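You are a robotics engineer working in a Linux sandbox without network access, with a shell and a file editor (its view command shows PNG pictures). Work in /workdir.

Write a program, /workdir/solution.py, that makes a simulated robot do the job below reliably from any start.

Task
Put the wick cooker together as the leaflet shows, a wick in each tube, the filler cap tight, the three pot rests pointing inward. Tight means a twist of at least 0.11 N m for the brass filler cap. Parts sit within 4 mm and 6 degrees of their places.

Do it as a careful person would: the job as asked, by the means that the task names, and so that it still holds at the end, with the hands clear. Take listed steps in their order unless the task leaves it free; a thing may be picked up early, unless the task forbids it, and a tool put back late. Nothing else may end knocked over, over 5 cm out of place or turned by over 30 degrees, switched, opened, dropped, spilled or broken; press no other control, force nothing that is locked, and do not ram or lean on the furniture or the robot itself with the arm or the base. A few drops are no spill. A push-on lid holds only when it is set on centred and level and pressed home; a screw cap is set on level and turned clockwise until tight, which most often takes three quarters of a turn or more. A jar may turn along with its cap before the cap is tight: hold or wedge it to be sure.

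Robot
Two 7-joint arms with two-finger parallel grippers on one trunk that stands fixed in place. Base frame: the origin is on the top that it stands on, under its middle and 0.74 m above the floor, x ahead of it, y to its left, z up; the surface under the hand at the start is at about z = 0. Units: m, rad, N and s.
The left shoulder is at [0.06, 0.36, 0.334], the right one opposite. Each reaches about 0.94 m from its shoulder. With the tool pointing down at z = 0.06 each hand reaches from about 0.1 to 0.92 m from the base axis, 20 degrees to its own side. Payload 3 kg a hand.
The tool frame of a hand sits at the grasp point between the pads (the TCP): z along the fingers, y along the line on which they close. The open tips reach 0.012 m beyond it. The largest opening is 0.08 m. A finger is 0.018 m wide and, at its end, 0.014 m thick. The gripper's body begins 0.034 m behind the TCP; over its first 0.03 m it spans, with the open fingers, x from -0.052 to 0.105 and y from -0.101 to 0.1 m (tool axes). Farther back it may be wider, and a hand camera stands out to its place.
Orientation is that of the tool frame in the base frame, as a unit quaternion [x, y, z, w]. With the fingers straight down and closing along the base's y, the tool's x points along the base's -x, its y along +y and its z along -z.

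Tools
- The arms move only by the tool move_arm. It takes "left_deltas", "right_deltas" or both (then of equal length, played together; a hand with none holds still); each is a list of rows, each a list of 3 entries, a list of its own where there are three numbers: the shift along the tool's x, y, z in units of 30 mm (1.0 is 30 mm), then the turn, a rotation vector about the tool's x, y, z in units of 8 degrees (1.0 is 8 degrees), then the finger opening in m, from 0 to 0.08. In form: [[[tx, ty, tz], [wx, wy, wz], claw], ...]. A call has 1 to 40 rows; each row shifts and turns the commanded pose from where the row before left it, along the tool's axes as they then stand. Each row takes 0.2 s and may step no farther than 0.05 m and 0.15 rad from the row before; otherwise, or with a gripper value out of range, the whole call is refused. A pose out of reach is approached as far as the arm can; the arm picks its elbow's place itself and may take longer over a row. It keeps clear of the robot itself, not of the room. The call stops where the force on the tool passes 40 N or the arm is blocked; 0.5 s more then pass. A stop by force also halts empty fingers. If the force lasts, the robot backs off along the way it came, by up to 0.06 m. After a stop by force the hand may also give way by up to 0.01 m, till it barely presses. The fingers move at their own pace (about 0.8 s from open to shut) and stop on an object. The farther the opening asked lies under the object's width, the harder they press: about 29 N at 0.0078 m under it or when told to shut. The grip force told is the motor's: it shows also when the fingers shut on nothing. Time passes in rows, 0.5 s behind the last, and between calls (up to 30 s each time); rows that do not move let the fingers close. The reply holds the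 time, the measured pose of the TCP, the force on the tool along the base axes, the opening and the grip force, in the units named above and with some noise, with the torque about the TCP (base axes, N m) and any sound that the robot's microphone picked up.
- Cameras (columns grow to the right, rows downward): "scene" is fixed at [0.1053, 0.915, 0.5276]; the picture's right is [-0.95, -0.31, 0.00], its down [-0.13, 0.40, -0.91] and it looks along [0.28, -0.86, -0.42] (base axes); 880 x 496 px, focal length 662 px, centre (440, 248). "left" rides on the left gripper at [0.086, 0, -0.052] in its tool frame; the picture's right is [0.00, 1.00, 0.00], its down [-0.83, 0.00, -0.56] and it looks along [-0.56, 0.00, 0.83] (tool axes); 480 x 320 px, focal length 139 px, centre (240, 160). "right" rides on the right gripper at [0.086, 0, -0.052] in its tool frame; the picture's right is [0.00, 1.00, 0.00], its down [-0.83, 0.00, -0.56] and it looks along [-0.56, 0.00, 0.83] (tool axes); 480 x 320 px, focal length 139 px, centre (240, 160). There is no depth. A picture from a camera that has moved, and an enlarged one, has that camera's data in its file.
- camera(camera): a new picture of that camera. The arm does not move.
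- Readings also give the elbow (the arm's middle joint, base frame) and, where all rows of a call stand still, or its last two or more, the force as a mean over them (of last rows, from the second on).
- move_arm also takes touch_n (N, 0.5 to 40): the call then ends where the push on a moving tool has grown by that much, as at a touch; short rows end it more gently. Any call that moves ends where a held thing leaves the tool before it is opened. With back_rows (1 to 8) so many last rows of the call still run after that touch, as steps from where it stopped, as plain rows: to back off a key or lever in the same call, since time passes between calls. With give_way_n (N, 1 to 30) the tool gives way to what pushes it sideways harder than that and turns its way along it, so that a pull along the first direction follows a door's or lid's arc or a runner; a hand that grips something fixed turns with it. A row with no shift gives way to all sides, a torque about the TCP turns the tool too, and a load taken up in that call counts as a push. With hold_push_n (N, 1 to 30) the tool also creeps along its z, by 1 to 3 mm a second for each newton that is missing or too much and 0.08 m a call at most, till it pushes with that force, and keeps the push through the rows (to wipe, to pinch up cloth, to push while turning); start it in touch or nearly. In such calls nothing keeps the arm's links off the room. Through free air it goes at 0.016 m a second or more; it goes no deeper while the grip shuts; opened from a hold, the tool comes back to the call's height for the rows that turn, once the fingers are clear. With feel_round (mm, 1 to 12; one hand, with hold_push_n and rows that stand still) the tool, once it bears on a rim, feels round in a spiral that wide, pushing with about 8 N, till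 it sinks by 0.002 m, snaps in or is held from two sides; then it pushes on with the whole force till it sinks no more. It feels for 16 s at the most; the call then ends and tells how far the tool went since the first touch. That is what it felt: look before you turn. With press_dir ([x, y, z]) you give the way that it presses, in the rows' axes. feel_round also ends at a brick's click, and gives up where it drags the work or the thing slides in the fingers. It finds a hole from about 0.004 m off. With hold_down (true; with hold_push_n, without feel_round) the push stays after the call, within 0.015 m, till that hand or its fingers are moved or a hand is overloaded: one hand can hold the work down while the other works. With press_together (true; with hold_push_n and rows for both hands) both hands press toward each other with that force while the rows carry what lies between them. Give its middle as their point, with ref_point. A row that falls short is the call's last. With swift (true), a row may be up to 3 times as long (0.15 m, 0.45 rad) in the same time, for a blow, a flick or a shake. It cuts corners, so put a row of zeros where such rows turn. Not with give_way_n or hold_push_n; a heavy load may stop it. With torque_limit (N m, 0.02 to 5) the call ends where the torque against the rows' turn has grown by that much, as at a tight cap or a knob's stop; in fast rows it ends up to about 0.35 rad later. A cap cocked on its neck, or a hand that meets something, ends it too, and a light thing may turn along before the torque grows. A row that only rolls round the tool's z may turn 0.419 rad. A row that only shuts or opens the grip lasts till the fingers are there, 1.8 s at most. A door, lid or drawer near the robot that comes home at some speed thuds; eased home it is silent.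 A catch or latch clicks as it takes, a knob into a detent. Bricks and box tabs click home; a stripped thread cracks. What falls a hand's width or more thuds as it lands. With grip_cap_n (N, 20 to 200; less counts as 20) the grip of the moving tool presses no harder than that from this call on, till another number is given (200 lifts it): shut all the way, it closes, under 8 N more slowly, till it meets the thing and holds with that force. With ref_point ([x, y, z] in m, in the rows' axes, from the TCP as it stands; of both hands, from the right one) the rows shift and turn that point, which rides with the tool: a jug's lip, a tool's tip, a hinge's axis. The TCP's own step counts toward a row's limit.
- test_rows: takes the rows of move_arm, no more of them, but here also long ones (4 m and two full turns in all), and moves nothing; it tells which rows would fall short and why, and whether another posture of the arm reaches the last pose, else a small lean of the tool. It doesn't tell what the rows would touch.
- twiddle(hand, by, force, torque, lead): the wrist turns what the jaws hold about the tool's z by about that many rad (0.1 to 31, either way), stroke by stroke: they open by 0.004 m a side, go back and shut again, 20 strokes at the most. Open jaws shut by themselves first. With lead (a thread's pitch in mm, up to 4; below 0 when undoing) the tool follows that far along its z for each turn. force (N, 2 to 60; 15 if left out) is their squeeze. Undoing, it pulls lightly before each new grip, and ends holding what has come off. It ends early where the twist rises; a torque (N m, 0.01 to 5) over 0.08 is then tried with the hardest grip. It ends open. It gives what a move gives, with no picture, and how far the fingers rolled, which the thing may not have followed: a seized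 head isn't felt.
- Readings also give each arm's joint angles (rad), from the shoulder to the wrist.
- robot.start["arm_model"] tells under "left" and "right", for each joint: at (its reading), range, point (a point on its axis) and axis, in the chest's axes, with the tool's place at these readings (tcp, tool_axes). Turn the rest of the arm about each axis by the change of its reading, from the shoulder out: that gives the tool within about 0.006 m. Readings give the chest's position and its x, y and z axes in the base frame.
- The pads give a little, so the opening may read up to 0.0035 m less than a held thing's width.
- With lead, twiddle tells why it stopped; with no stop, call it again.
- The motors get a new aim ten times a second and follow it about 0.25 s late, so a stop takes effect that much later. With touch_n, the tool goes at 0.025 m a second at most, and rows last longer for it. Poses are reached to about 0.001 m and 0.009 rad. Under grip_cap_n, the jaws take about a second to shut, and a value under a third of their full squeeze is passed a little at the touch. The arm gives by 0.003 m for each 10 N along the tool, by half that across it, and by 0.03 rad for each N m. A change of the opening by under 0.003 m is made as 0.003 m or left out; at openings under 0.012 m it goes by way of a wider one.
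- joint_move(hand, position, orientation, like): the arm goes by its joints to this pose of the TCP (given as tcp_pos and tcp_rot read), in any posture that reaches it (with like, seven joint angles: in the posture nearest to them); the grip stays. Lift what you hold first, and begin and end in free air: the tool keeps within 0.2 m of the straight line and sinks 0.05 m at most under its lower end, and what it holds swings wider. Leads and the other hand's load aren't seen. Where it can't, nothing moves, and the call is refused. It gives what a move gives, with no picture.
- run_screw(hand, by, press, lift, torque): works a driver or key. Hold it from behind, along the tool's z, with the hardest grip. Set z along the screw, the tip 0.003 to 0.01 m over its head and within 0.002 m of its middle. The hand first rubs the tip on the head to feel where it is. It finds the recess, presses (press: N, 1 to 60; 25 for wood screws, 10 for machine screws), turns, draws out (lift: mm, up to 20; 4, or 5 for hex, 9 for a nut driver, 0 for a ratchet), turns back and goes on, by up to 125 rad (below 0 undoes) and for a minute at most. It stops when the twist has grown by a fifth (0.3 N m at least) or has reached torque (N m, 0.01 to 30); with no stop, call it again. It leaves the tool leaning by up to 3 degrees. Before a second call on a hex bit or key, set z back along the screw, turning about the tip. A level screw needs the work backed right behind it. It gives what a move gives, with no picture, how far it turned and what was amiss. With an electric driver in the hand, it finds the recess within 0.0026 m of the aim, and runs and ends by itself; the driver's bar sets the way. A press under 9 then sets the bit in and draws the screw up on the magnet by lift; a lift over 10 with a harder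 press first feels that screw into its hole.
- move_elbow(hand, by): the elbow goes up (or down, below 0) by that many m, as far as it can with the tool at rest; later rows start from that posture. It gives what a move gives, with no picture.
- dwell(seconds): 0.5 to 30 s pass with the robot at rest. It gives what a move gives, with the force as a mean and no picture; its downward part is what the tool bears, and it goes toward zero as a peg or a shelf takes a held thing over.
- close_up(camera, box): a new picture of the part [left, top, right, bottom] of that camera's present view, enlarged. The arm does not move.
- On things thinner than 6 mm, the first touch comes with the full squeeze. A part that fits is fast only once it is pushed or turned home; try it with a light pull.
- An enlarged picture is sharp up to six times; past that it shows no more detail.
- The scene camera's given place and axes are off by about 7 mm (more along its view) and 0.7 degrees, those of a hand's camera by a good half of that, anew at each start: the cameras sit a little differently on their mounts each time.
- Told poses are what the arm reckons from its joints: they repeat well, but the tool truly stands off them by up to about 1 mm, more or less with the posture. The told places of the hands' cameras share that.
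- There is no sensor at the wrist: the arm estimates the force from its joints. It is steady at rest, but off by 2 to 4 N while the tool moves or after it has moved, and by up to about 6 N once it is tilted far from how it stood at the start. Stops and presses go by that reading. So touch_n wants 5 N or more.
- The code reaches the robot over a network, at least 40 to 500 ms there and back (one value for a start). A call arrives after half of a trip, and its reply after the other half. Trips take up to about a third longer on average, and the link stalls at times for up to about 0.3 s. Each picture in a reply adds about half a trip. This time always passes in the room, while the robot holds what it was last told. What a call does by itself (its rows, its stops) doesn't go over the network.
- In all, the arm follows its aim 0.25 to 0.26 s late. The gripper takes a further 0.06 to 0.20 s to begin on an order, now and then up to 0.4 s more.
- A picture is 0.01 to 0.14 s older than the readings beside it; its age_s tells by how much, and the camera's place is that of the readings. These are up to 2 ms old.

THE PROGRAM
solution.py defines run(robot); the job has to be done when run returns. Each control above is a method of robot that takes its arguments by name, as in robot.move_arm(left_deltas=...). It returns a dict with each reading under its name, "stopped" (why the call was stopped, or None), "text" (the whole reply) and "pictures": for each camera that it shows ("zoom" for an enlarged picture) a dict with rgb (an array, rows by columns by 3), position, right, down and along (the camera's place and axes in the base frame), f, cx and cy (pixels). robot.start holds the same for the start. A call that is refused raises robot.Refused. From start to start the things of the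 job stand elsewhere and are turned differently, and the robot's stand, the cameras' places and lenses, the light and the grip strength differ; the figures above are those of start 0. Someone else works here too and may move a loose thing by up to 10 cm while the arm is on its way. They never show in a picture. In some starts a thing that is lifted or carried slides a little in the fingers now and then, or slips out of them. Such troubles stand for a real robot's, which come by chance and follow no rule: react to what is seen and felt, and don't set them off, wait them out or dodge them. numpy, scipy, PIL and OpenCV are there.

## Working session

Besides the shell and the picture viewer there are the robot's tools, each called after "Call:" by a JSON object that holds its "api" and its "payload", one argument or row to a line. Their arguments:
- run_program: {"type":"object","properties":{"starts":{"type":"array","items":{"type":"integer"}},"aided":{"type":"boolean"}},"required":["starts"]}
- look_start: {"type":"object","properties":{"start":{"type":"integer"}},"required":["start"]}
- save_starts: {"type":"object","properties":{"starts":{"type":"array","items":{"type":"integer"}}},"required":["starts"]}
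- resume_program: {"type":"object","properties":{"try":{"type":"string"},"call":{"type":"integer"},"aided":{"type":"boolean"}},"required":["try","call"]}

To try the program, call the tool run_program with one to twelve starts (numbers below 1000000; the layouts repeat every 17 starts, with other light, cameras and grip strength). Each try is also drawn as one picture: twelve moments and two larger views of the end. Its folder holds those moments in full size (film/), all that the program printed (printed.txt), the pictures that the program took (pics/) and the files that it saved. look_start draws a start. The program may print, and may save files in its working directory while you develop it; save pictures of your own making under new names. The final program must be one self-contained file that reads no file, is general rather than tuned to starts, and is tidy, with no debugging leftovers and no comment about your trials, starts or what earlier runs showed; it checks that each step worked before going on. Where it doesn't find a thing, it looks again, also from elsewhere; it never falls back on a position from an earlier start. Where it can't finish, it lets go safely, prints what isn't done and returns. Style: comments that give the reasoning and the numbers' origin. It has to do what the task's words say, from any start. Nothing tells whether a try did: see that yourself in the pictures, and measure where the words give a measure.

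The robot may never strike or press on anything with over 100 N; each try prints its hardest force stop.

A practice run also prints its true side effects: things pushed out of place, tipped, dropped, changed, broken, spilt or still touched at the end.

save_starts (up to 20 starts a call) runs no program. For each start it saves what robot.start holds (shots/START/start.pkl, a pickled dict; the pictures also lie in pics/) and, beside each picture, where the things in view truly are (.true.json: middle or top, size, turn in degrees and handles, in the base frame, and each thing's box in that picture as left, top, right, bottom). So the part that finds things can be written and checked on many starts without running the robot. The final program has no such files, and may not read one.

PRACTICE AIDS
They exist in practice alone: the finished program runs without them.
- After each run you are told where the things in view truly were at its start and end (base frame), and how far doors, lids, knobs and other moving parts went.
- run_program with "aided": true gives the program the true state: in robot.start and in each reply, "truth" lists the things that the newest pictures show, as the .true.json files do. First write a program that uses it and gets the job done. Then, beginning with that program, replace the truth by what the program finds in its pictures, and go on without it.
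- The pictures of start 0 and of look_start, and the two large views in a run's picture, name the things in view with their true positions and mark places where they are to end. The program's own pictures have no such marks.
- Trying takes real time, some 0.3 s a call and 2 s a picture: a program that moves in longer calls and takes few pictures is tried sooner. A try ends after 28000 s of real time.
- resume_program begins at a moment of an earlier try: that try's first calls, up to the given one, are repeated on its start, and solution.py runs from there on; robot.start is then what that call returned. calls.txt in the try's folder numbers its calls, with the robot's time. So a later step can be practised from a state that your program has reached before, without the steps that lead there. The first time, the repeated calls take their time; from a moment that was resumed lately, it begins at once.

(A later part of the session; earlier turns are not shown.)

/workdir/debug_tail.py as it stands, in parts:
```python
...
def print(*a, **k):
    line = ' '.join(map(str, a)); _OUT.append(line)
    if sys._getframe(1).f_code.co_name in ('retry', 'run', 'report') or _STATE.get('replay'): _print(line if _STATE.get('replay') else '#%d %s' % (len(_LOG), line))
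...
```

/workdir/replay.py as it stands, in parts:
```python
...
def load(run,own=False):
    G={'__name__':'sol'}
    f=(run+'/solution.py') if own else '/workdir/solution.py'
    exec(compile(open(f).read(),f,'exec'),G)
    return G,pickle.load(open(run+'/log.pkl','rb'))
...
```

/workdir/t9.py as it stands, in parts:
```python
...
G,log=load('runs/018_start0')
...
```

View /workdir/runs/031_start1/film.png

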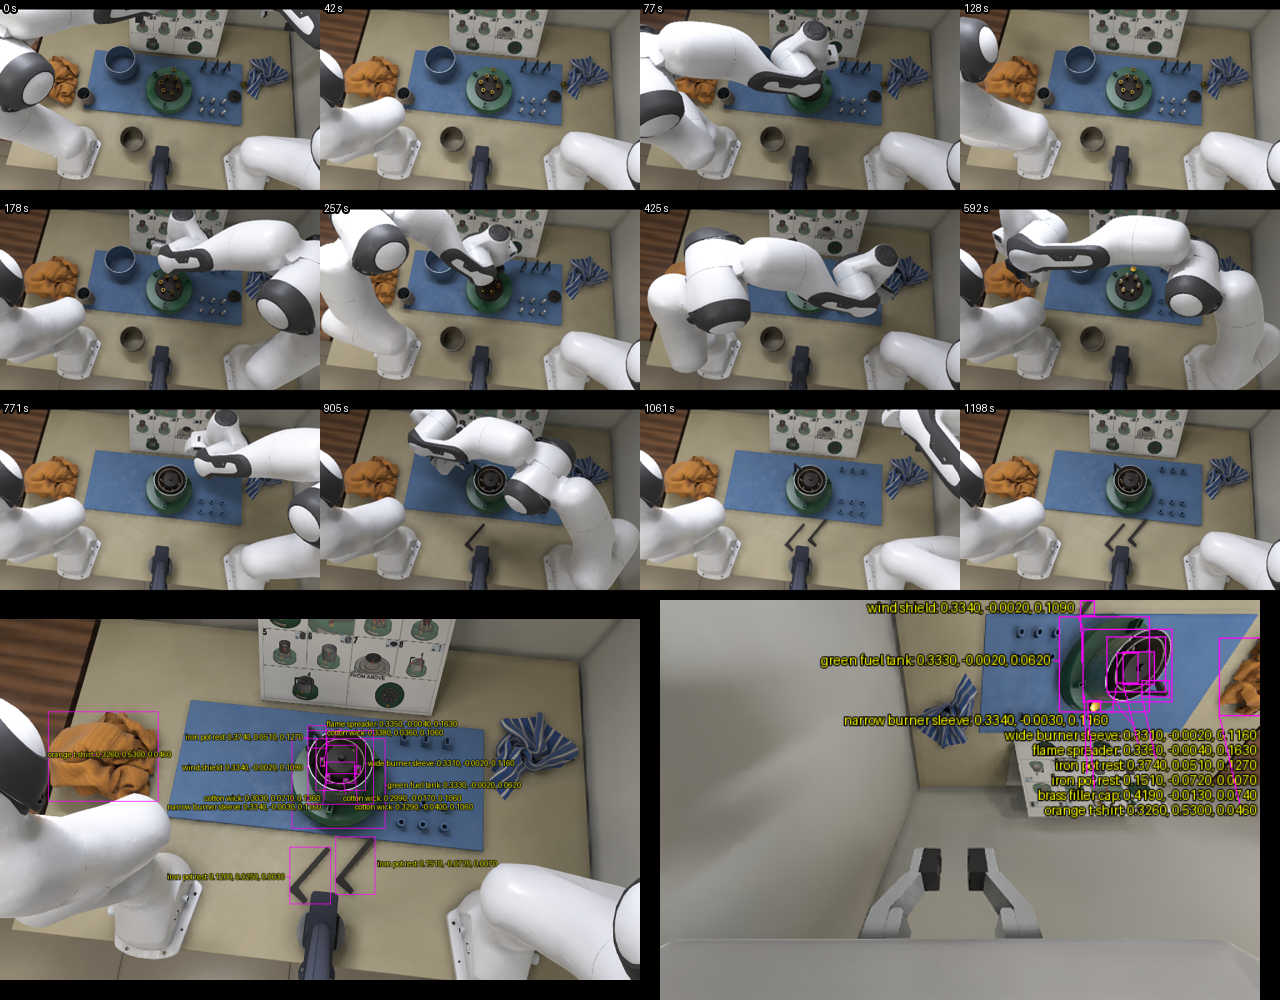

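```bash
cd /workdir && grep -n "== narrow" runs/031_start1/debug.txt; awk '/== narrow/{f=1} f' runs/031_start1/debug.txt | cut -c1-170 | head -150
```

```text
173:== narrow  call 260 t 551 cpu 46
== narrow  call 260 t 551 cpu 46
  plan right [0.2595 0.3564 0.0864] lean 24 yaw 150
    fit #264 locate narrow n1 sup 0.95 d [-0.2 0.9 0.3] [ 0.4  0.2 -0. ] tilt 0.4 err [-0.6 0.6 -0.1] true tilt 0
    fit #264 locate narrow n1 sup 0.89 d [-0.1 0.2 -0.2] [ 0.  0. -0.] tilt 0.0 err [-0.6 0.6 -0.3] true tilt 0
    fit #264 confirm narrow n1 sup 0.96 d [-0.0 0.0 0.2] [ 0.4  0.2 -0. ] tilt 0.4 err [-0.6 0.6 -0.2] true tilt 0
  plan right [0.2592 0.3576 0.0865] lean 24 yaw 150
   REFUSED joint_move it found no way there; nothing moved
    fit #270 locate narrow n2 sup 0.90 d [0.3 -0.3 0.7] [ 0.3  0.3 -0. ] tilt 0.4 err [-0.5 0.6 0.4] true tilt 0
    fit #270 locate narrow n2 sup 0.88 d [-0.3 0.4 0.0] [-0.  0.  0.] tilt 0.0 err [-0.6 0.7 0.4] true tilt 0
    fit #270 confirm narrow n1 sup 0.88 d [-0.1 0.1 0.0] [-0.4 -0.3 -0. ] tilt 0.5 err [-0.7 0.7 0.4] true tilt 0
    fit #273 locate narrow n3 sup 0.86 d [-0.1 0.1 0.1] [-0.2 -0.1 -0. ] tilt 0.2 err [-0.7 0.7 0.5] true tilt 0
    fit #273 locate narrow n3 sup 0.91 d [0.2 -0.2 -0.0] [-0.  0. -0.] tilt 0.0 err [-0.6 0.6 0.5] true tilt 0
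    fit #273 confirm narrow n1 sup 0.95 d [-0.0 -0.2 0.0] [-0.2 -0.1  0. ] tilt 0.2 err [-0.6 0.4 0.5] true tilt 0
  picked call 276 w 0.0573
    fit #279 measure_over_seat narrow n1 sup 0.92 d [0.2 -0.3 0.2] [ 0.2  0.4 -0.1] tilt 0.4 err [-0.4 0.5 0.8] true tilt 0
    fit #280 see_tank tank n1 sup 0.70 d [0.1 0.4 0.0] [-0.  -0.  -0.1] tilt 0.0 err [-0.4 -0.1 -0.4] true tilt 0
    fit #285 sits_right narrow n1 sup 0.94 d [0.7 0.0 1.0] [-0.1 -0.3 -0. ] tilt 0.3 err [-0.7 -0.0 -0.1] true tilt 0
== wide  call 286 t 610 cpu 51
  plan right [0.1366 0.1508 0.0827] lean 0 yaw 120
    fit #287 locate wide n1 sup 0.93 d [-1.1 1.3 -1.7] [ 0.1  0.2 -0. ] tilt 0.2 err [-0.5 0.9 -0.3] true tilt 0
    fit #287 locate wide n1 sup 0.87 d [0.2 0.3 0.3] [-0.  0.  0.] tilt 0.0 err [-0.3 1.2 0.0] true tilt 0
    fit #287 confirm wide n1 sup 0.92 d [-0.1 -0.1 -0.1] [-0.3  0.2  0. ] tilt 0.3 err [-0.4 1.0 -0.0] true tilt 0
  plan right [0.1357 0.1524 0.0813] lean -0 yaw 120
    fit #293 locate wide n2 sup 0.92 d [-0.0 0.1 0.0] [-0.2 -0.   0. ] tilt 0.2 err [-0.3 1.0 0.1] true tilt 0
    fit #293 locate wide n2 sup 0.90 d [0.0 -0.1 0.0] [-0. -0. -0.] tilt 0.0 err [-0.2 1.1 0.1] true tilt 0
    fit #293 confirm wide n1 sup 0.94 d [0.1 -0.1 0.1] [-0.2 -0.1  0. ] tilt 0.2 err [-0.2 1.0 0.2] true tilt 0
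    fit #296 locate wide n3 sup 0.94 d [-0.0 0.1 0.0] [-0.3 -0.   0. ] tilt 0.3 err [-0.3 1.0 0.1] true tilt 0
    fit #296 locate wide n3 sup 0.92 d [0.0 -0.1 -0.0] [-0. -0. -0.] tilt 0.0 err [-0.3 1.1 0.1] true tilt 0
    fit #296 confirm wide n1 sup 0.97 d [-0.0 -0.1 0.1] [-0.3 -0.  -0. ] tilt 0.3 err [-0.3 1.0 0.3] true tilt 0
  picked call 299 w 0.0022
    fit #302 measure_over_seat wide n1 sup 0.95 d [0.1 -0.5 0.2] [-0.3 -0.  -0.7] tilt 0.3 err [-0.9 0.1 1.2] true tilt 0
    fit #303 see_tank tank n1 sup 0.79 d [-0.1 0.2 -0.0] [-0. -0. -0.] tilt 0.0 err [-0.5 0.1 -0.4] true tilt 0
    fit #308 sits_right wide n1 sup 0.93 d [0.4 -0.2 1.1] [-0.3 -0.3 -0. ] tilt 0.5 err [-0.1 0.9 -0.0] true tilt 0
== shield  call 309 t 663 cpu 61
  plan left [0.4779 0.181  0.1011] lean 0 yaw -135
    fit #313 locate shield n1 sup 0.76 d [-0.2 -0.0 0.3] [ 0.4  0.1 -0. ] tilt 0.5 err [-0.5 -0.6 -0.1] true tilt 0
    fit #313 locate shield n1 sup 0.74 d [0.0 -0.0 -0.3] [ 0.  0. -0.] tilt 0.0 err [-0.4 -1.0 -0.4] true tilt 0
    fit #313 confirm shield n1 sup 0.75 d [-0.1 0.3 0.2] [0.3 0.1 0. ] tilt 0.3 err [-0.5 -0.7 -0.2] true tilt 0
  plan left [0.4777 0.1809 0.1011] lean 0 yaw -135
    fit #317 locate shield n2 sup 0.78 d [-0.1 -0.1 0.0] [ 0.3 -0.3  0. ] tilt 0.4 err [-0.2 -0.9 -0.4] true tilt 0
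    fit #317 locate shield n2 sup 0.74 d [0.1 0.1 0.0] [ 0. -0. -0.] tilt 0.0 err [-0.4 -0.9 -0.3] true tilt 0
    fit #317 confirm shield n1 sup 0.80 d [0.2 0.1 0.0] [ 0.1 -0.3 -0. ] tilt 0.4 err [-0.1 -0.8 -0.3] true tilt 0
    fit #320 locate shield n3 sup 0.77 d [-0.1 -0.1 0.1] [ 0.2 -0.4 -0. ] tilt 0.4 err [-0.2 -0.9 -0.3] true tilt 0
    fit #320 locate shield n3 sup 0.71 d [0.1 0.1 -0.0] [ 0. -0. -0.] tilt 0.0 err [-0.4 -0.9 -0.3] true tilt 0
    fit #320 confirm shield n1 sup 0.77 d [0.3 -0.0 0.2] [ 0.1 -0.4 -0. ] tilt 0.4 err [-0.1 -0.9 -0.1] true tilt 0
  picked call 323 w 0.0026
    fit #326 measure_over_seat shield n1 sup 0.85 d [0.0 0.3 1.0] [ 0.7 -0.   0.5] tilt 0.8 err [-1.1 -1.2 0.5] true tilt 1
    fit #327 see_tank tank n1 sup 0.76 d [-0.1 0.0 -0.0] [-0.  0. -0.] tilt 0.0 err [-0.6 0.2 -0.4] true tilt 0
    fit #332 sits_right shield n1 sup 0.64 d [0.5 -0.4 -1.1] [0.9 0.1 0. ] tilt 0.9 err [-1.1 -0.3 -1.5] true tilt 0
== spreader  call 333 t 715 cpu 74
  plan left [ 0.3415 -0.3041  0.0337] lean 0 yaw -105
    fit #334 locate spreader n1 sup 0.89 d [-0.9 -0.9 -0.9] [ 0.  -0.1 -0. ] tilt 0.1 err [-1.4 -0.9 -1.3] true tilt 0
    fit #334 locate spreader n1 sup 0.89 d [-0.0 -0.0 -0.1] [ 0.  0. -0.] tilt 0.0 err [-1.5 -1.0 -1.4] true tilt 0
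    fit #334 confirm spreader n1 sup 0.88 d [0.0 -0.0 0.0] [0.2 0.  0. ] tilt 0.2 err [-1.4 -1.0 -1.4] true tilt 0
  plan left [ 0.3405 -0.305   0.0326] lean -0 yaw -105
    fit #338 locate spreader n2 sup 0.92 d [0.4 0.0 0.8] [-0.2 -0.2  0. ] tilt 0.3 err [-1.0 -0.9 -0.6] true tilt 0
    fit #338 locate spreader n2 sup 0.92 d [0.1 -0.1 0.0] [-0. -0. -0.] tilt 0.0 err [-1.0 -1.0 -0.6] true tilt 0
    fit #338 confirm spreader n1 sup 0.98 d [0.0 0.0 -0.0] [-0.3 -0.  -0. ] tilt 0.3 err [-1.0 -0.9 -0.6] true tilt 0
    fit #341 locate spreader n3 sup 0.91 d [0.0 0.0 0.1] [ 0.  -0.2 -0. ] tilt 0.2 err [-1.0 -0.9 -0.4] true tilt 0
    fit #341 locate spreader n3 sup 0.91 d [0.1 -0.0 -0.0] [ 0. -0. -0.] tilt 0.0 err [-0.9 -1.0 -0.5] true tilt 0
    fit #341 confirm spreader n1 sup 0.92 d [0.0 -0.1 0.2] [-0.3  0.1 -0. ] tilt 0.3 err [-0.9 -1.0 -0.3] true tilt 0
  picked call 344 w 0.0131
    fit #347 measure_over_seat spreader n1 sup 0.92 d [-0.1 0.1 0.2] [-0.1 -2.  -0. ] tilt 2.0 err [-1.2 -0.5 -1.1] true tilt 1
    fit #348 see_tank tank n1 sup 0.65 d [0.3 -2.4 0.0] [-0.  -0.   0.1] tilt 0.0 err [-0.3 -2.3 -0.3] true tilt 0
    fit #350 measure_over_seat spreader n1 sup 0.88 d [-0.0 0.0 -0.1] [-0.  -0.9 -0. ] tilt 0.8 err [-1.2 -0.2 -1.0] true tilt 2
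    fit #351 see_tank tank n1 sup 0.69 d [0.7 -0.1 0.0] [-0. -0. -0.] tilt 0.0 err [0.4 -2.4 -0.3] true tilt 0
   STOP 353 move_arm stopped in row 6 (left hand): the force on the tool changed by as much as was asked; the commanded pose now lies on the row's line, as far along as t
    fit #356 sits_right spreader n1 sup 0.95 d [0.4 -0.0 -0.0] [0.4 0.2 0. ] tilt 0.4 err [-1.1 -0.4 -0.8] true tilt 0
== rest  call 357 t 752 cpu 76
  plan right [ 0.4545 -0.1472  0.1284] lean -1 yaw 179
    fit #361 locate rest n1 sup 0.82 d [0.2 2.4 -3.6] [-0.1 -1.3  1.3] tilt 2.3 err [2.2 2.0 -2.8] true tilt 3
    fit #361 confirm rest n1 sup 0.80 d [0.3 0.1 -0.2] [ 0.1 -0.3 -0.1] tilt 2.6 err [2.4 2.2 -3.1] true tilt 3
  plan right [ 0.4549 -0.1448  0.1249] lean -2 yaw -180
    fit #364 locate rest n2 sup 0.80 d [-2.6 -1.4 2.7] [ 0.1 -0.2 -0.6] tilt 2.5 err [-0.2 0.9 -0.1] true tilt 3
    fit #364 confirm rest n1 sup 0.80 d [-0.3 -0.2 -0.1] [-0.2 -0.2 -0. ] tilt 2.7 err [-0.5 0.6 -0.3] true tilt 3
    fit #367 locate rest n3 sup 0.79 d [-0.1 -0.1 0.2] [ 0.2 -0.3 -0.2] tilt 2.8 err [0.1 1.0 0.0] true tilt 3
    fit #367 confirm rest n1 sup 0.82 d [-0.2 0.0 0.1] [ 0.1 -0.1 -0.1] tilt 3.0 err [-0.1 1.1 0.0] true tilt 3
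  picked call 370 w 0.0051
    fit #372 measure_over_seat rest n1 sup 0.90 d [-0.0 -0.1 0.1] [ 0.2 -0.4 -0.6] tilt 0.7 err [-1.7 -1.3 -0.2] true tilt 2
    fit #373 see_tank tank n1 sup 0.63 d [-0.2 2.7 -0.0] [-0. -0. -0.] tilt 0.0 err [0.2 0.3 -0.3] true tilt 0
    fit #376 measure_over_seat rest n1 sup 0.92 d [0.0 -0.0 -0.4] [-0.5 -1.5 -0. ] tilt 1.6 err [-2.6 -2.6 0.1] true tilt 2
    fit #377 see_tank tank n1 sup 0.85 d [-0.4 -0.4 -0.0] [ 0.  -0.   0.1] tilt 0.0 err [-0.2 -0.1 -0.3] true tilt 0
   STOP 379 move_arm stopped in row 5 (right hand): the force on the tool changed by as much as was asked; the commanded pose now lies on the row's line, as far along as 
   STOP 380 move_arm stopped in row 2 (right hand): it sank and bears again, or is held from two sides; the commanded pose is now the measured one
    fit #384 sits_right rest n1 sup 0.86 d [-0.5 -0.0 1.3] [ 0.2 -0.4 -0.1] tilt 0.5 err [-0.5 1.0 0.8] true tilt 1
== rest  call 385 t 804 cpu 79
  plan right [ 0.4543 -0.1973  0.1284] lean -2 yaw 179
    fit #386 locate rest n1 sup 0.85 d [-2.6 2.2 -1.3] [-0.4 -1.3  0.7] tilt 2.8 err [-0.4 1.5 -0.6] true tilt 3
    fit #386 confirm rest n1 sup 0.83 d [-0.0 0.2 -0.2] [-0.1 -0.1  0.1] tilt 3.0 err [-0.4 1.6 -0.9] true tilt 3
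  plan right [ 0.4519 -0.1951  0.1272] lean -3 yaw 180
    fit #389 locate rest n2 sup 0.85 d [0.5 -1.3 1.4] [0.3 0.2 0. ] tilt 2.6 err [-0.1 0.5 0.9] true tilt 3
    fit #389 confirm rest n1 sup 0.85 d [-0.1 -0.1 -0.1] [-0.1 -0.2  0.2] tilt 2.8 err [-0.2 0.4 0.8] true tilt 3
    fit #392 locate rest n3 sup 0.80 d [-0.1 0.1 -0.3] [ 0.3 -0.  -0.6] tilt 2.6 err [-0.2 1.0 0.6] true tilt 3
    fit #392 confirm rest n1 sup 0.82 d [-0.1 0.2 -0.2] [-0.2 -0.1  0.3] tilt 2.7 err [-0.3 1.1 0.4] true tilt 3
  picked call 395 w 0.0051
    fit #397 measure_over_seat rest n1 sup 0.82 d [0.0 -0.1 -0.5] [-0.1 -1.4 -0.5] tilt 1.5 err [0.4 -0.5 0.8] true tilt 0
    fit #398 see_tank tank n1 sup 0.77 d [0.0 -0.1 -0.0] [-0.   0.  -0.1] tilt 0.0 err [-0.1 -0.2 -0.3] true tilt 0
    fit #401 measure_over_seat rest n1 sup 0.88 d [0.0 -0.0 -0.9] [-0.2 -1.3 -0.1] tilt 1.4 err [1.8 -1.1 -0.1] true tilt 2
    fit #402 see_tank tank n1 sup 0.87 d [-1.8 0.6 -0.0] [-0.   0.   0.1] tilt 0.0 err [-1.9 0.4 -0.4] true tilt 0
   STOP 404 move_arm stopped in row 5 (right hand): the force on the tool changed by as much as was asked; the commanded pose now lies on the row's line, as far along as 
   STOP 406 move_arm stopped in row 3 (right hand): the force on the tool changed by as much as was asked; the commanded pose now lies on the row's line, as far along as 
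Trying again: the pot rest stopped 28 mm short of its seat.
== rest  call 408 t 862 cpu 81
    fit #411 measure_over_seat rest n1 sup 0.90 d [0.0 -0.0 -0.2] [-0.1 -1.7  0.1] tilt 1.8 err [4.9 -1.4 -0.6] true tilt 3
    fit #412 see_tank tank n1 sup 0.74 d [1.5 -0.2 0.0] [0. 0. 0.] tilt 0.0 err [-0.4 0.2 -0.3] true tilt 0
    fit #414 measure_over_seat rest n1 sup 0.89 d [0.0 -0.0 -0.5] [-0.  -1.1  0. ] tilt 1.3 err [5.1 -0.7 0.0] true tilt 5
    fit #415 see_tank tank n1 sup 0.74 d [0.2 0.1 0.0] [-0.  0.  0.] tilt 0.0 err [-0.2 0.3 -0.3] true tilt 0
    fit #418 measure_over_seat rest n1 sup 0.93 d [0.0 -0.0 -0.3] [0.1 0.1 0.1] tilt 0.4 err [5.6 -0.7 -1.2] true tilt 6
    fit #419 see_tank tank n1 sup 0.83 d [-1.9 0.1 -0.0] [-0.  0. -0.] tilt 0.0 err [-2.1 0.4 -0.3] true tilt 0
    fit #424 sits_right rest n1 sup 0.25 d [0.0 0.6 -0.0] [ 0.2  0.  -0.6] tilt 0.2 err [-110.5 -43.5 -0.4] true tilt 1
Trying again: the tank was not found.
   REFUSED joint_move it found no way there; nothing moved
    fit #453 turn_tank tank n3 sup 0.65 d [-0.9 -0.0 -0.3] [ 0.  -0.   0.4] tilt 0.0 err [1.0 0.4 -0.3] true tilt 0
    fit #462 sits_right rest n3 sup 0.29 d [-0.0 -0.4 4.1] [-0.2  0.   0.4] tilt 0.2 err [-107.4 -43.7 3.8] true tilt 1
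    fit #462 locate rest n3 sup 0.34 d [-2.9 -5.0 2.3] [-0.7 -0.5 -1.6] tilt 0.8 err [-109.8 -49.6 2.2] true tilt 1
    fit #462 confirm rest n1 sup 0.41 d [-0.1 -0.1 0.0] [-0.1 -0.   0.2] tilt 1.0 err [-109.9 -49.6 2.2] true tilt 1
Trying again: the pot rest is not where it was.
== rest  call 463 t 957 cpu 86
  scan [0.248  0.0034 0.    ]
    fit #469 locate rest n3 sup 0.32 d [-4.8 1.7 1.6] [0.9 1.1 1.4] tilt 1.4 err [-56.7 -28.9 70.7] true tilt 90
    fit #469 locate rest n3 sup 0.24 d [1.4 1.1 0.4] [-0.9  0.6 -1.4] tilt 1.1 err [11.2 25.6 69.4] true tilt 90
    fit #469 locate rest n3 sup 0.21 d [1.1 0.2 1.6] [-0.9  0.7  4.5] tilt 1.1 err [10.5 25.5 70.7] true tilt 90
    fit #469 locate rest n3 sup 0.38 d [-5.6 -3.4 -0.1] [-0.3 -0.2 -0.2] tilt 0.3 err [-37.6 -153.4 -55.2] true tilt 1
  plan right [ 0.4539 -0.2474  0.1284] lean -1 yaw 179
    fit #472 locate rest n1 sup 0.68 d [-0.6 0.1 -1.1] [-0.1  0.   0.4] tilt 1.4 err [-0.4 0.1 -0.1] true tilt 3
    fit #472 confirm rest n1 sup 0.69 d [-0.0 -0.0 -0.1] [-0. -0.  0.] tilt 1.4 err [-0.4 0.1 -0.3] true tilt 3
  plan right [ 0.4533 -0.2473  0.1273] lean -1 yaw 179
    fit #475 locate rest n2 sup 0.60 d [-2.3 0.9 2.6] [0.2 0.2 0.6] tilt 1.2 err [-3.0 1.1 2.5] true tilt 3
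    fit #475 confirm rest n1 sup 0.86 d [-0.1 0.0 0.0] [-0.  -0.1  0. ] tilt 1.3 err [-3.1 1.1 2.5] true tilt 3
    fit #478 locate rest n3 sup 0.66 d [-0.2 -0.1 0.6] [0.  0.3 0. ] tilt 1.0 err [-3.5 1.0 3.2] true tilt 3
    fit #478 confirm rest n1 sup 0.80 d [0.0 -0.2 -0.2] [-0.2  0.1  0.1] tilt 0.8 err [-3.5 0.8 3.0] true tilt 3
  picked call 481 w 0.0051
    fit #483 measure_over_seat rest n1 sup 0.87 d [0.0 -0.0 -1.0] [-0.5 -1.  -0.5] tilt 1.1 err [3.6 -0.9 2.6] true tilt 2
    fit #484 see_tank tank n1 sup 0.75 d [-1.0 -0.2 0.0] [-0.  -0.   0.4] tilt 0.0 err [0.0 0.2 -0.3] true tilt 0
    fit #487 measure_over_seat rest n1 sup 0.92 d [-0.0 -0.0 -0.4] [0.1 0.5 0. ] tilt 0.6 err [3.3 -0.1 1.6] true tilt 3
    fit #488 see_tank tank n1 sup 0.85 d [-2.3 0.3 -0.0] [-0.  0.  0.] tilt 0.0 err [-2.3 0.5 -0.3] true tilt 0
   STOP 490 move_arm stopped in row 5 (right hand): the force on the tool changed by as much as was asked; the commanded pose now lies on the row's line, as far along as 
   STOP 491 move_arm stopped in row 2 (right hand): it sank and bears again, or is held from two sides; the commanded pose is now the measured one
   SOUND 494 None the tool's z of: [0.873, -5.585] chest position: [-0.0001, 0.0001, 0.3341] chest axes: [[1.0, 0.0, 0.0], [0.0, 1.0, 0.0], [0.0, 0.0, 1.0]] heard: thud
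    fit #495 sits_right rest n1 sup 0.25 d [-0.1 -0.3 0.3] [ 1.9 -0.2  0.3] tilt 1.9 err [-110.8 -44.1 -0.0] true tilt 1
Trying again: the tank was not found.
   REFUSED joint_move it found no way there; nothing moved
   REFUSED joint_move it found no way there; nothing moved
    fit #528 turn_tank tank n3 sup 0.61 d [-0.9 0.2 0.1] [-0.  -0.   0.4] tilt 0.0 err [0.8 0.6 0.1] true tilt 0
    fit #535 sits_right rest n3 sup 0.28 d [0.0 0.5 -1.1] [ 0.6  1.2 -0.2] tilt 1.4 err [-107.6 -42.8 -1.4] true tilt 1
    fit #535 locate rest n3 sup 0.30 d [0.2 -5.5 0.3] [-0.4  0.2 -2. ] tilt 0.5 err [-107.7 -49.8 0.4] true tilt 1
    fit #535 confirm rest n1 sup 0.37 d [-0.0 -0.1 -0.0] [-0.1 -0.2 -0.2] tilt 0.5 err [-107.7 -50.0 0.4] true tilt 1
Trying again: the pot rest is not where it was.
== rest  call 536 t 1091 cpu 94
  scan [0.2493 0.0036 0.    ]
```

```bash
cd /workdir && cat lg2.py; cat > t20.py <<'EOF'
"""true in-hand positions of carried parts"""
import sys,pickle,glob,numpy as np
from scipy.spatial.transform import Rotation as Rot
np.set_printoptions(suppress=True,precision=1,linewidth=200)
for d in sys.argv[1:]:
    L=pickle.load(open(d+'/log.pkl','rb')); st={}; last={}
    print('==',d)
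    for i,(n,k,r) in enumerate(L):
        if isinstance(r,str): continue
        for s in('left','right'):
            if s+'_tcp_pos' in r: st[s]=(np.array(r[s+'_tcp_pos']),Rot.from_quat(r[s+'_tcp_rot']).as_matrix(),r[s+'_grip_width'],r[s+'_gripper_force'])
        if r.get('truth') and r.get('pictures'):
            for s in st:
                p,R,w,f=st[s]
                ts=[(np.linalg.norm(np.array(t['centre'])-p),t) for t in r['truth'] if 'centre' in t and any(x in t['name'] for x in('cap','wick','sleeve','shield','spreader','rest'))]
                if not ts: continue
                dd,t=min(ts,key=lambda a:a[0])
                loc=1000*(np.array(t['centre'])-p)@R
                if f>5 and dd<.09:
                    if last.get(s): print('  before',last[s]); last[s]=None
                    print('     #%d %s %s %s tilt %s w %.4f'%(i,s,t['name'],loc,t['tilt'],w))
                elif dd<.09: last[s]='#%d %s %s %s tilt %s'%(i,s,t['name'],loc,t['tilt'])
EOF
python t20.py runs/031_start1 runs/031_start2 runs/031_start4 | cut -c1-110
```

```text
import pickle,sys,numpy as np,cv2
from scipy.spatial.transform import Rotation as Ro
from geo import tile,show
np.set_printoptions(suppress=True,linewidth=220,precision=4)
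def dump(L,a,b,name=None):
    for i in range(a,min(b+1,len(L))):
        n,k,r=L[i]
        if isinstance(r,str): print(i,n,'REFUSED',r); continue
        if r.get('pictures'):
            print(i,n,[(t['name'][-10:],t['centre'],t['tilt'],t['yaw']) for t in r.get('truth') or [] if name and any(x in t['name'] for x in name.split(','))]); continue
        side=k.get('hand') or ('left' if 'left_deltas' in k else 'right')
        R=Ro.from_quat(r[side+'_tcp_rot']).as_matrix()
        print(i,n[:5],side[0],len(k.get(side+'_deltas',[])),{a:b for a,b in k.items() if a not in('left_deltas','right_deltas','like','orientation','hand','position')},np.array(r[side+'_tcp_pos']),'z',R[:,2].round(3),'F',r[side+'_contact_force'],'w',r[side+'_grip_width'],(r['stopped'] or '')[:60])
def pics(L,idx,cols=3,scale=1.,out='v/m.png'):
    ims=[]
    for i in idx:
        for p in L[i][2]['pictures'].values():
            im=cv2.imdecode(p['rgb'],1)[::-1,::-1]; im=cv2.resize(im,(int(480*scale),int(320*scale)),interpolation=cv2.INTER_AREA).copy()
            cv2.putText(im,str(i),(3,14),0,.5,(255,255,0),1); ims.append(im)
    while len(ims)%cols: ims.append(ims[0]*0)
    cv2.imwrite(out,np.vstack([np.hstack(ims[j:j+cols]) for j in range(0,len(ims),cols)])[...,::-1])
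if __name__=='__main__':
    import glob
    run=sys.argv[1] if '/' in sys.argv[1] else glob.glob('runs/'+sys.argv[1].replace(':','_start'))[0]
    L=pickle.load(open(run+'/log.pkl','rb')); a,b=int(sys.argv[2]),int(sys.argv[3])
    dump(L,a,b,sys.argv[4] if len(sys.argv)>4 else None)
    idx=[i for i in range(a,min(b+1,len(L))) if not isinstance(L[i][2],str) and L[i][2].get('pictures')]
    if idx: pics(L,idx[-12:],3,.85)
== runs/031_start1
  before #90 right brass filler cap [ 1.  -0.1  9.4] tilt 33
     #96 right brass filler cap [ 1.1 -0.6  9.8] tilt 3 w 0.0262
     #97 right brass filler cap [ 1.1 -0.6  9.8] tilt 3 w 0.0262
     #100 right brass filler cap [ 1.2 -0.2  9.8] tilt 1 w 0.0262
     #101 right brass filler cap [ 1.2 -0.2  9.8] tilt 1 w 0.0262
  before #147 left cotton wick [ 1.5 -0.6 24.8] tilt 0
     #153 left cotton wick [ 0.2  1.2 25. ] tilt 0 w 0.0090
     #154 left cotton wick [ 0.   0.2 25. ] tilt 0 w 0.0090
  before #168 left cotton wick [ 1.   0.5 24.9] tilt 0
     #173 left cotton wick [ 0.8 -0.2 25.5] tilt 0 w 0.0090
     #174 left cotton wick [ 0.8 -0.2 25.5] tilt 0 w 0.0090
  before #188 left cotton wick [-0.1  0.8 24.7] tilt 0
     #193 left cotton wick [ 1.3 -0.5 25.1] tilt 0 w 0.0090
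     #194 left cotton wick [ 1.3 -0.5 25.1] tilt 0 w 0.0090
  before #208 left cotton wick [ 0.6  1.  25.5] tilt 0
     #213 left cotton wick [ 0.8 -0.7 25.6] tilt 0 w 0.0090
     #214 left cotton wick [ 0.8 -0.7 25.6] tilt 0 w 0.0090
  before #228 left cotton wick [ 1.1  0.5 26. ] tilt 0
     #233 left cotton wick [-0.1 -0.9 26.4] tilt 0 w 0.0083
     #234 left cotton wick [ 0.9 -1.  26.4] tilt 0 w 0.0083
  before #248 left cotton wick [ 0.7  0.4 25.9] tilt 0
     #253 left cotton wick [ 0.5 -0.1 26.3] tilt 0 w 0.0083
     #254 left cotton wick [ 0.5 -0.1 26.3] tilt 0 w 0.0083
  before #273 right narrow burner sleeve [13.5  0.6 33. ] tilt 0
     #279 right narrow burner sleeve [13.2  0.5 33.4] tilt 0 w 0.0573
     #280 right narrow burner sleeve [13.2  0.5 33.4] tilt 0 w 0.0573
  before #296 right wide burner sleeve [ 1.2 48.9 38.6] tilt 0
     #302 right wide burner sleeve [ 0.5 47.6 39.7] tilt 0 w 0.0022
     #303 right wide burner sleeve [ 0.5 47.6 39.7] tilt 0 w 0.0022
  before #320 left wind shield [  1.1 -65.6  47.1] tilt 0
     #326 left wind shield [  1.3 -64.5  47.9] tilt 1 w 0.0026
     #327 left wind shield [  0.5 -65.1  47.9] tilt 1 w 0.0026
  before #341 left flame spreader [ 1.3  0.6 11.9] tilt 0
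     #347 left flame spreader [ 0.1 -1.2 11.3] tilt 1 w 0.0131
     #348 left flame spreader [ 0.1 -1.2 11.3] tilt 0 w 0.0131
     #350 left flame spreader [ 0.3 -1.  11.5] tilt 2 w 0.0131
     #351 left flame spreader [ 0.3 -1.  11.5] tilt 2 w 0.0131
  before #367 right iron pot rest [-17.4   0.7  55.7] tilt 3
     #372 right iron pot rest [-15.2   0.5  55.3] tilt 2 w 0.0051
     #373 right iron pot rest [-15.2   0.5  55.3] tilt 2 w 0.0051
     #376 right iron pot rest [-15.1   0.2  55.5] tilt 2 w 0.0051
     #377 right iron pot rest [-15.1   0.2  55.5] tilt 2 w 0.0051
  before #392 right iron pot rest [-16.8   0.8  56.5] tilt 3
     #397 right iron pot rest [-17.8   0.2  56.9] tilt 0 w 0.0051
     #398 right iron pot rest [-17.8   0.2  56.9] tilt 0 w 0.0051
     #401 right iron pot rest [-17.7   0.2  56.5] tilt 2 w 0.0051
     #402 right iron pot rest [-17.7   0.2  56.5] tilt 2 w 0.0051
     #411 right iron pot rest [-16.3   0.2  55.8] tilt 3 w 0.0051
     #412 right iron pot rest [-16.3   0.2  55.8] tilt 3 w 0.0051
     #414 right iron pot rest [-17.4  -0.6  56.6] tilt 5 w 0.0051
     #415 right iron pot rest [-17.4  -0.6  56.6] tilt 5 w 0.0051
     #418 right iron pot rest [-16.6  -0.6  56. ] tilt 6 w 0.0051
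     #419 right iron pot rest [-16.6  -0.6  56. ] tilt 6 w 0.0051
  before #478 right iron pot rest [-14.4   1.   57.9] tilt 3
     #483 right iron pot rest [-14.9  -0.2  58.3] tilt 2 w 0.0051
     #484 right iron pot rest [-14.9  -0.2  58.3] tilt 2 w 0.0051
     #487 right iron pot rest [-15.   -0.8  57.9] tilt 3 w 0.0051
     #488 right iron pot rest [-14.8   0.2  57.9] tilt 3 w 0.0051
== runs/031_start2
  before #73 right brass filler cap [0.3 0.3 8.6] tilt 0
     #80 right brass filler cap [ 0.2 -0.2  8.6] tilt 0 w 0.0261
     #81 right brass filler cap [ 0.2 -0.2  8.6] tilt 0 w 0.0261
     #84 right brass filler cap [-0.1 -0.3  9.2] tilt 0 w 0.0261
     #85 right brass filler cap [-0.1 -0.3  9.2] tilt 0 w 0.0261
  before #131 left cotton wick [ 0.8  0.8 24. ] tilt 0
     #137 left cotton wick [ 1.3  0.5 24.3] tilt 0 w 0.0087
     #138 left cotton wick [ 1.3  0.5 24.3] tilt 0 w 0.0087
  before #152 left cotton wick [ 0.9  0.9 24. ] tilt 0
     #157 left cotton wick [ 0.6  0.6 24. ] tilt 0 w 0.0087
     #158 left cotton wick [ 0.6  0.6 24. ] tilt 0 w 0.0087
  before #199 left cotton wick [ 0.   1.7 24. ] tilt 0
     #204 left cotton wick [ 0.7 -0.5 24.5] tilt 0 w 0.0089
     #205 left cotton wick [ 0.7 -0.5 24.5] tilt 0 w 0.0089
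  before #219 left cotton wick [ 0.8  0.  24. ] tilt 0
     #225 left cotton wick [ 0.1 -0.6 24.1] tilt 0 w 0.0087
     #226 left cotton wick [ 0.1 -0.6 24.1] tilt 0 w 0.0087
  before #240 left cotton wick [-0.  -0.  23.7] tilt 0
     #245 left cotton wick [-0.4 -0.7 24.5] tilt 0 w 0.0087
     #246 left cotton wick [-0.4 -0.7 24.5] tilt 0 w 0.0087
  before #264 left cotton wick [ 1.7 -0.1 22.2] tilt 0
     #269 left cotton wick [ 1.5 -0.4 22.9] tilt 0 w 0.0090
     #270 left cotton wick [ 1.5 -0.4 22.9] tilt 0 w 0.0090
  before #287 right narrow burner sleeve [-0.9  0.1 32.2] tilt 0
     #293 right narrow burner sleeve [-0.9 -0.4 33.1] tilt 0 w 0.0575
     #294 right narrow burner sleeve [-0.9 -0.4 33.1] tilt 0 w 0.0575
  before #311 right wide burner sleeve [ 0.4 48.  37.5] tilt 5
     #318 right wide burner sleeve [-0.6 47.7 38.2] tilt 1 w 0.0027
     #319 right wide burner sleeve [-0.6 47.7 38.2] tilt 1 w 0.0027
  before #336 left wind shield [  0.5 -65.7  45.9] tilt 0
     #342 left wind shield [  0.1 -65.7  46.6] tilt 1 w 0.0027
     #343 left wind shield [  0.1 -65.7  46.6] tilt 1 w 0.0027
  before #359 left flame spreader [ 1.7 -1.  13.6] tilt 0
     #365 left flame spreader [ 0.5 -0.1 13.5] tilt 0 w 0.0130
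     #366 left flame spreader [ 0.5 -0.1 13.5] tilt 0 w 0.0130
  before #382 right iron pot rest [-17.    0.   54.9] tilt 3
     #387 right iron pot rest [-17.3  -0.   55.1] tilt 1 w 0.0050
     #388 right iron pot rest [-17.3  -0.   54.1] tilt 1 w 0.0050
     #390 right iron pot rest [-17.    0.2  54. ] tilt 2 w 0.0050
     #391 right iron pot rest [-17.    0.2  55. ] tilt 2 w 0.0050
     #394 right iron pot rest [-17.    0.7  54. ] tilt 3 w 0.0050
     #395 right iron pot rest [-17.    0.7  54. ] tilt 3 w 0.0050
     #397 right iron pot rest [-17.8  -0.2  54.3] tilt 5 w 0.0050
     #398 right iron pot rest [-17.8  -0.2  54.3] tilt 5 w 0.0050
     #400 right iron pot rest [-16.9  -0.   54.4] tilt 7 w 0.0050
     #401 right iron pot rest [-16.9  -0.   54.4] tilt 7 w 0.0050
  before #443 right iron pot rest [-13.5  -0.2  55.5] tilt 3
     #448 right iron pot rest [-13.9  -0.2  55.8] tilt 2 w 0.0050
     #449 right iron pot rest [-13.9  -0.2  55.8] tilt 2 w 0.0050
     #452 right iron pot rest [-14.   -0.2  56. ] tilt 3 w 0.0050
     #453 right iron pot rest [-14.   -0.2  56. ] tilt 3 w 0.0050
     #455 right iron pot rest [-14.4   0.6  55.9] tilt 5 w 0.0050
     #456 right iron pot rest [-14.4   0.6  55.9] tilt 5 w 0.0050
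     #458 right iron pot rest [-13.9   0.3  55.4] tilt 8 w 0.0050
     #459 right iron pot rest [-13.9   0.3  55.4] tilt 8 w 0.0050
  before #520 right iron pot rest [-16.6   0.6  55. ] tilt 3
     #525 right iron pot rest [-17.    0.2  54.8] tilt 0 w 0.0050
     #526 right iron pot rest [-17.    0.2  54.8] tilt 0 w 0.0050
     #529 right iron pot rest [-17.3   0.1  55.1] tilt 1 w 0.0050
     #530 right iron pot rest [-17.3   0.1  55.1] tilt 1 w 0.0050
     #532 right iron pot rest [-17.1   0.6  54.4] tilt 5 w 0.0050
     #533 right iron pot rest [-17.1   0.6  53.4] tilt 5 w 0.0050
     #535 right iron pot rest [-17.    0.   54.2] tilt 7 w 0.0050
     #536 right iron pot rest [-17.1   0.   55.2] tilt 7 w 0.0050
== runs/031_start4
  before #70 left brass filler cap [0.9 0.  8.8] tilt 0
     #77 left brass filler cap [0.8 0.2 9.2] tilt 0 w 0.0259
     #78 left brass filler cap [0.8 0.2 9.2] tilt 0 w 0.0259
     #81 left brass filler cap [ 1.  -0.3  8.4] tilt 0 w 0.0259
     #82 left brass filler cap [ 1.  -0.3  8.4] tilt 0 w 0.0259
  before #127 left cotton wick [ 0.5  0.3 24.3] tilt 0
     #133 left cotton wick [ 0.5 -0.1 24.8] tilt 0 w 0.0086
     #134 left cotton wick [ 0.5 -0.1 24.8] tilt 0 w 0.0086
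  before #148 left cotton wick [ 0.2  0.  24.9] tilt 0
     #153 left cotton wick [-0.5  0.1 24.7] tilt 0 w 0.0086
     #154 left cotton wick [ 0.5  0.  24.7] tilt 0 w 0.0086
  before #168 left cotton wick [-0.1  0.3 24.5] tilt 0
     #173 left cotton wick [ 0.6 -0.4 25. ] tilt 0 w 0.0090
     #174 left cotton wick [ 0.6 -0.4 25. ] tilt 0 w 0.0090
  before #188 left cotton wick [ 0.3 -0.4 24.8] tilt 0
     #194 left cotton wick [ 0.3  0.2 24.7] tilt 0 w 0.0090
     #195 left cotton wick [ 0.3  0.2 24.7] tilt 0 w 0.0090
  before #209 left cotton wick [ 0.4  0.3 24.6] tilt 0
     #214 left cotton wick [-0.1 -0.5 24.4] tilt 0 w 0.0086
     #215 left cotton wick [-0.1 -0.5 24.4] tilt 0 w 0.0086
  before #231 left cotton wick [ 0.3  0.  25.9] tilt 0
     #236 left cotton wick [-0.2  0.2 25.7] tilt 0 w 0.0086
     #237 left cotton wick [-0.2  0.2 25.7] tilt 0 w 0.0086
  before #252 left narrow burner sleeve [-12.3  -0.4  32.2] tilt 16
     #259 left narrow burner sleeve [-12.5   0.   32.1] tilt 0 w 0.0576
     #260 left narrow burner sleeve [-12.5   0.   32.1] tilt 0 w 0.0576
```

```bash
cd /workdir && python lg2.py 031:4 268 296 | cut -c1-260; echo; python lg2.py 031:1 584 593 | cut -c1-260; echo;  python lg2.py 031:2 858 867 | cut -c1-260
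```

```text
268 joint r 0 {} [ 0.5533 -0.0498  0.4192] z [-0.347  0.165 -0.923] F [-1.3, 2.0, 0.6] w 0.0799 
269 joint r 0 {} [0.3118 0.2631 0.1476] z [-0.709  0.001 -0.705] F [1.0, -1.3, 0.6] w 0.0799 
270 close_up []
271 move_ r 1 {} [0.3121 0.2633 0.1477] z [-0.707  0.001 -0.707] F [-0.1, -0.7, 0.0] w 0.0205 
272 move_ r 15 {} [0.3118 0.264  0.399 ] z [-0.707  0.001 -0.707] F [-1.3, -2.5, 0.5] w 0.0205 
273 joint r 0 {} [0.2789 0.2918 0.3927] z [-0.441  0.167 -0.882] F [-0.7, 0.2, 0.6] w 0.0205 
274 joint r 0 {} [0.2186 0.2877 0.3996] z [-0.109  0.35  -0.93 ] F [0.0, -0.7, 1.0] w 0.0205 
275 move_ r 40 {'touch_n': 10.0} [0.2193 0.288  0.3649] z [-0.112  0.348 -0.931] F [-1.6, 0.3, 1.3] w 0.0205 
276 move_ r 4 {} [0.2189 0.2878 0.4005] z [-0.113  0.348 -0.931] F [-1.5, 0.4, -1.0] w 0.0205 
277 joint r 0 {} [0.3078 0.2323 0.3997] z [-0.681  0.182 -0.709] F [-1.2, 0.4, -0.9] w 0.0205 
278 move_ r 40 {'touch_n': 10.0} [0.3082 0.232  0.2048] z [-0.681  0.182 -0.709] F [-0.1, -0.3, 2.0] w 0.0205 
279 move_ r 13 {'touch_n': 10.0} [0.3078 0.232  0.1442] z [-0.681  0.182 -0.709] F [-0.4, 0.0, 1.8] w 0.0205 
280 close_up []
281 move_ r 1 {} [0.3078 0.232  0.1443] z [-0.68   0.184 -0.709] F [-0.4, 0.0, 1.9] w 0.0205 
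282 joint r 0 {} [ 0.4548 -0.0155  0.328 ] z [-0.337  0.19  -0.922] F [-1.2, 0.2, -0.3] w 0.0205 
283 joint r 0 {} [ 0.4197 -0.2886  0.4203] z [-0.002  0.002 -1.   ] F [-0.2, 2.0, 0.0] w 0.0205 
284 joint r 0 {} [0.4162 0.0104 0.2809] z [ 0.055  0.074 -0.996] F [-0.3, -1.1, -0.1] w 0.0205 
285 joint r 0 {} [0.1422 0.2299 0.1301] z [-0.181  0.289 -0.94 ] F [2.4, 0.3, 1.0] w 0.0205 
286 move_ r 6 {'touch_n': 10.0} [0.1424 0.2297 0.115 ] z [-0.181  0.288 -0.94 ] F [0.3, -0.4, 0.8] w 0.0205 
287 close_up []
288 move_ r 1 {} [0.1435 0.23   0.115 ] z [-0.185  0.279 -0.942] F [-0.7, -0.1, 1.7] w 0.0205 
289 move_ r 9 {'touch_n': 6.0} [0.1466 0.2302 0.0849] z [-0.185  0.279 -0.942] F [-0.5, 1.1, 0.7] w 0.0205 
290 close_up []
291 move_ r 1 {} [0.1467 0.23   0.085 ] z [-0.185  0.279 -0.942] F [-0.3, 1.2, 0.6] w 0.0029 
292 move_ r 7 {} [0.146  0.2302 0.1251] z [-0.187  0.278 -0.942] F [-0.3, -0.3, -1.8] w 0.0029 
293 move_ r 13 {} [0.1467 0.23   0.2062] z [-0.187  0.278 -0.942] F [-0.1, 0.5, -1.6] w 0.0029 
294 move_ r 1 {} [0.1468 0.23   0.2062] z [-0.187  0.278 -0.942] F [-0.2, 0.4, -1.6] w 0.0029 
295 move_ r 9 {} [0.1467 0.23   0.2062] z [-0.187  0.278 -0.942] F [-0.2, 0.5, -1.6] w 0.0029 
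296 move_ r 1 {} [0.1467 0.23   0.2062] z [-0.187  0.278 -0.942] F [-0.2, 0.5, -1.6] w 0.0029 

584 close_up []
585 joint l 0 {} [0.2703 0.0568 0.2222] z [ 0.354  0.615 -0.705] F [0.5, -2.6, 0.8] w 0.0259 
586 close_up []
587 joint l 0 {} [0.5324 0.1665 0.2221] z [-0.682  0.185 -0.707] F [3.2, -3.0, 0.3] w 0.0259 
588 close_up []
589 joint l 0 {} [0.5434 0.2002 0.2355] z [-0.665  0.14  -0.733] F [0.9, -3.2, -0.3] w 0.0259 stopped (left hand): the force on the tool passed its limit 
590 joint l 0 {} [0.5434 0.2022 0.2365] z [-0.664  0.139 -0.735] F [2.0, -2.6, -1.0] w 0.0259 stopped (left hand): the arm was blocked; the commanded pose
591 joint l 0 {} [0.5315 0.2061 0.238 ] z [-0.66   0.133 -0.74 ] F [3.5, -2.9, -0.3] w 0.0259 stopped (left hand): the arm was blocked; the commanded pose
592 joint l 0 {} [0.5436 0.4767 0.3308] z [-0.341 -0.119 -0.933] F [3.9, -2.5, -1.2] w 0.0259 
593 joint l 0 {} [0.3993 0.6998 0.42  ] z [ 0.  0. -1.] F [2.5, -2.0, 0.6] w 0.0259 
Traceback (most recent call last):
  File "/workdir/lg2.py", line 26, in <module>
    dump(L,a,b,sys.argv[4] if len(sys.argv)>4 else None)
    ~~~~^^^^^^^^^^^^^^^^^^^^^^^^^^^^^^^^^^^^^^^^^^^^^^^^
  File "/workdir/lg2.py", line 12, in dump
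    R=Ro.from_quat(r[side+'_tcp_rot']).as_matrix()
                   ~^^^^^^^^^^^^^^^^^
KeyError: 'right_tcp_rot'
```

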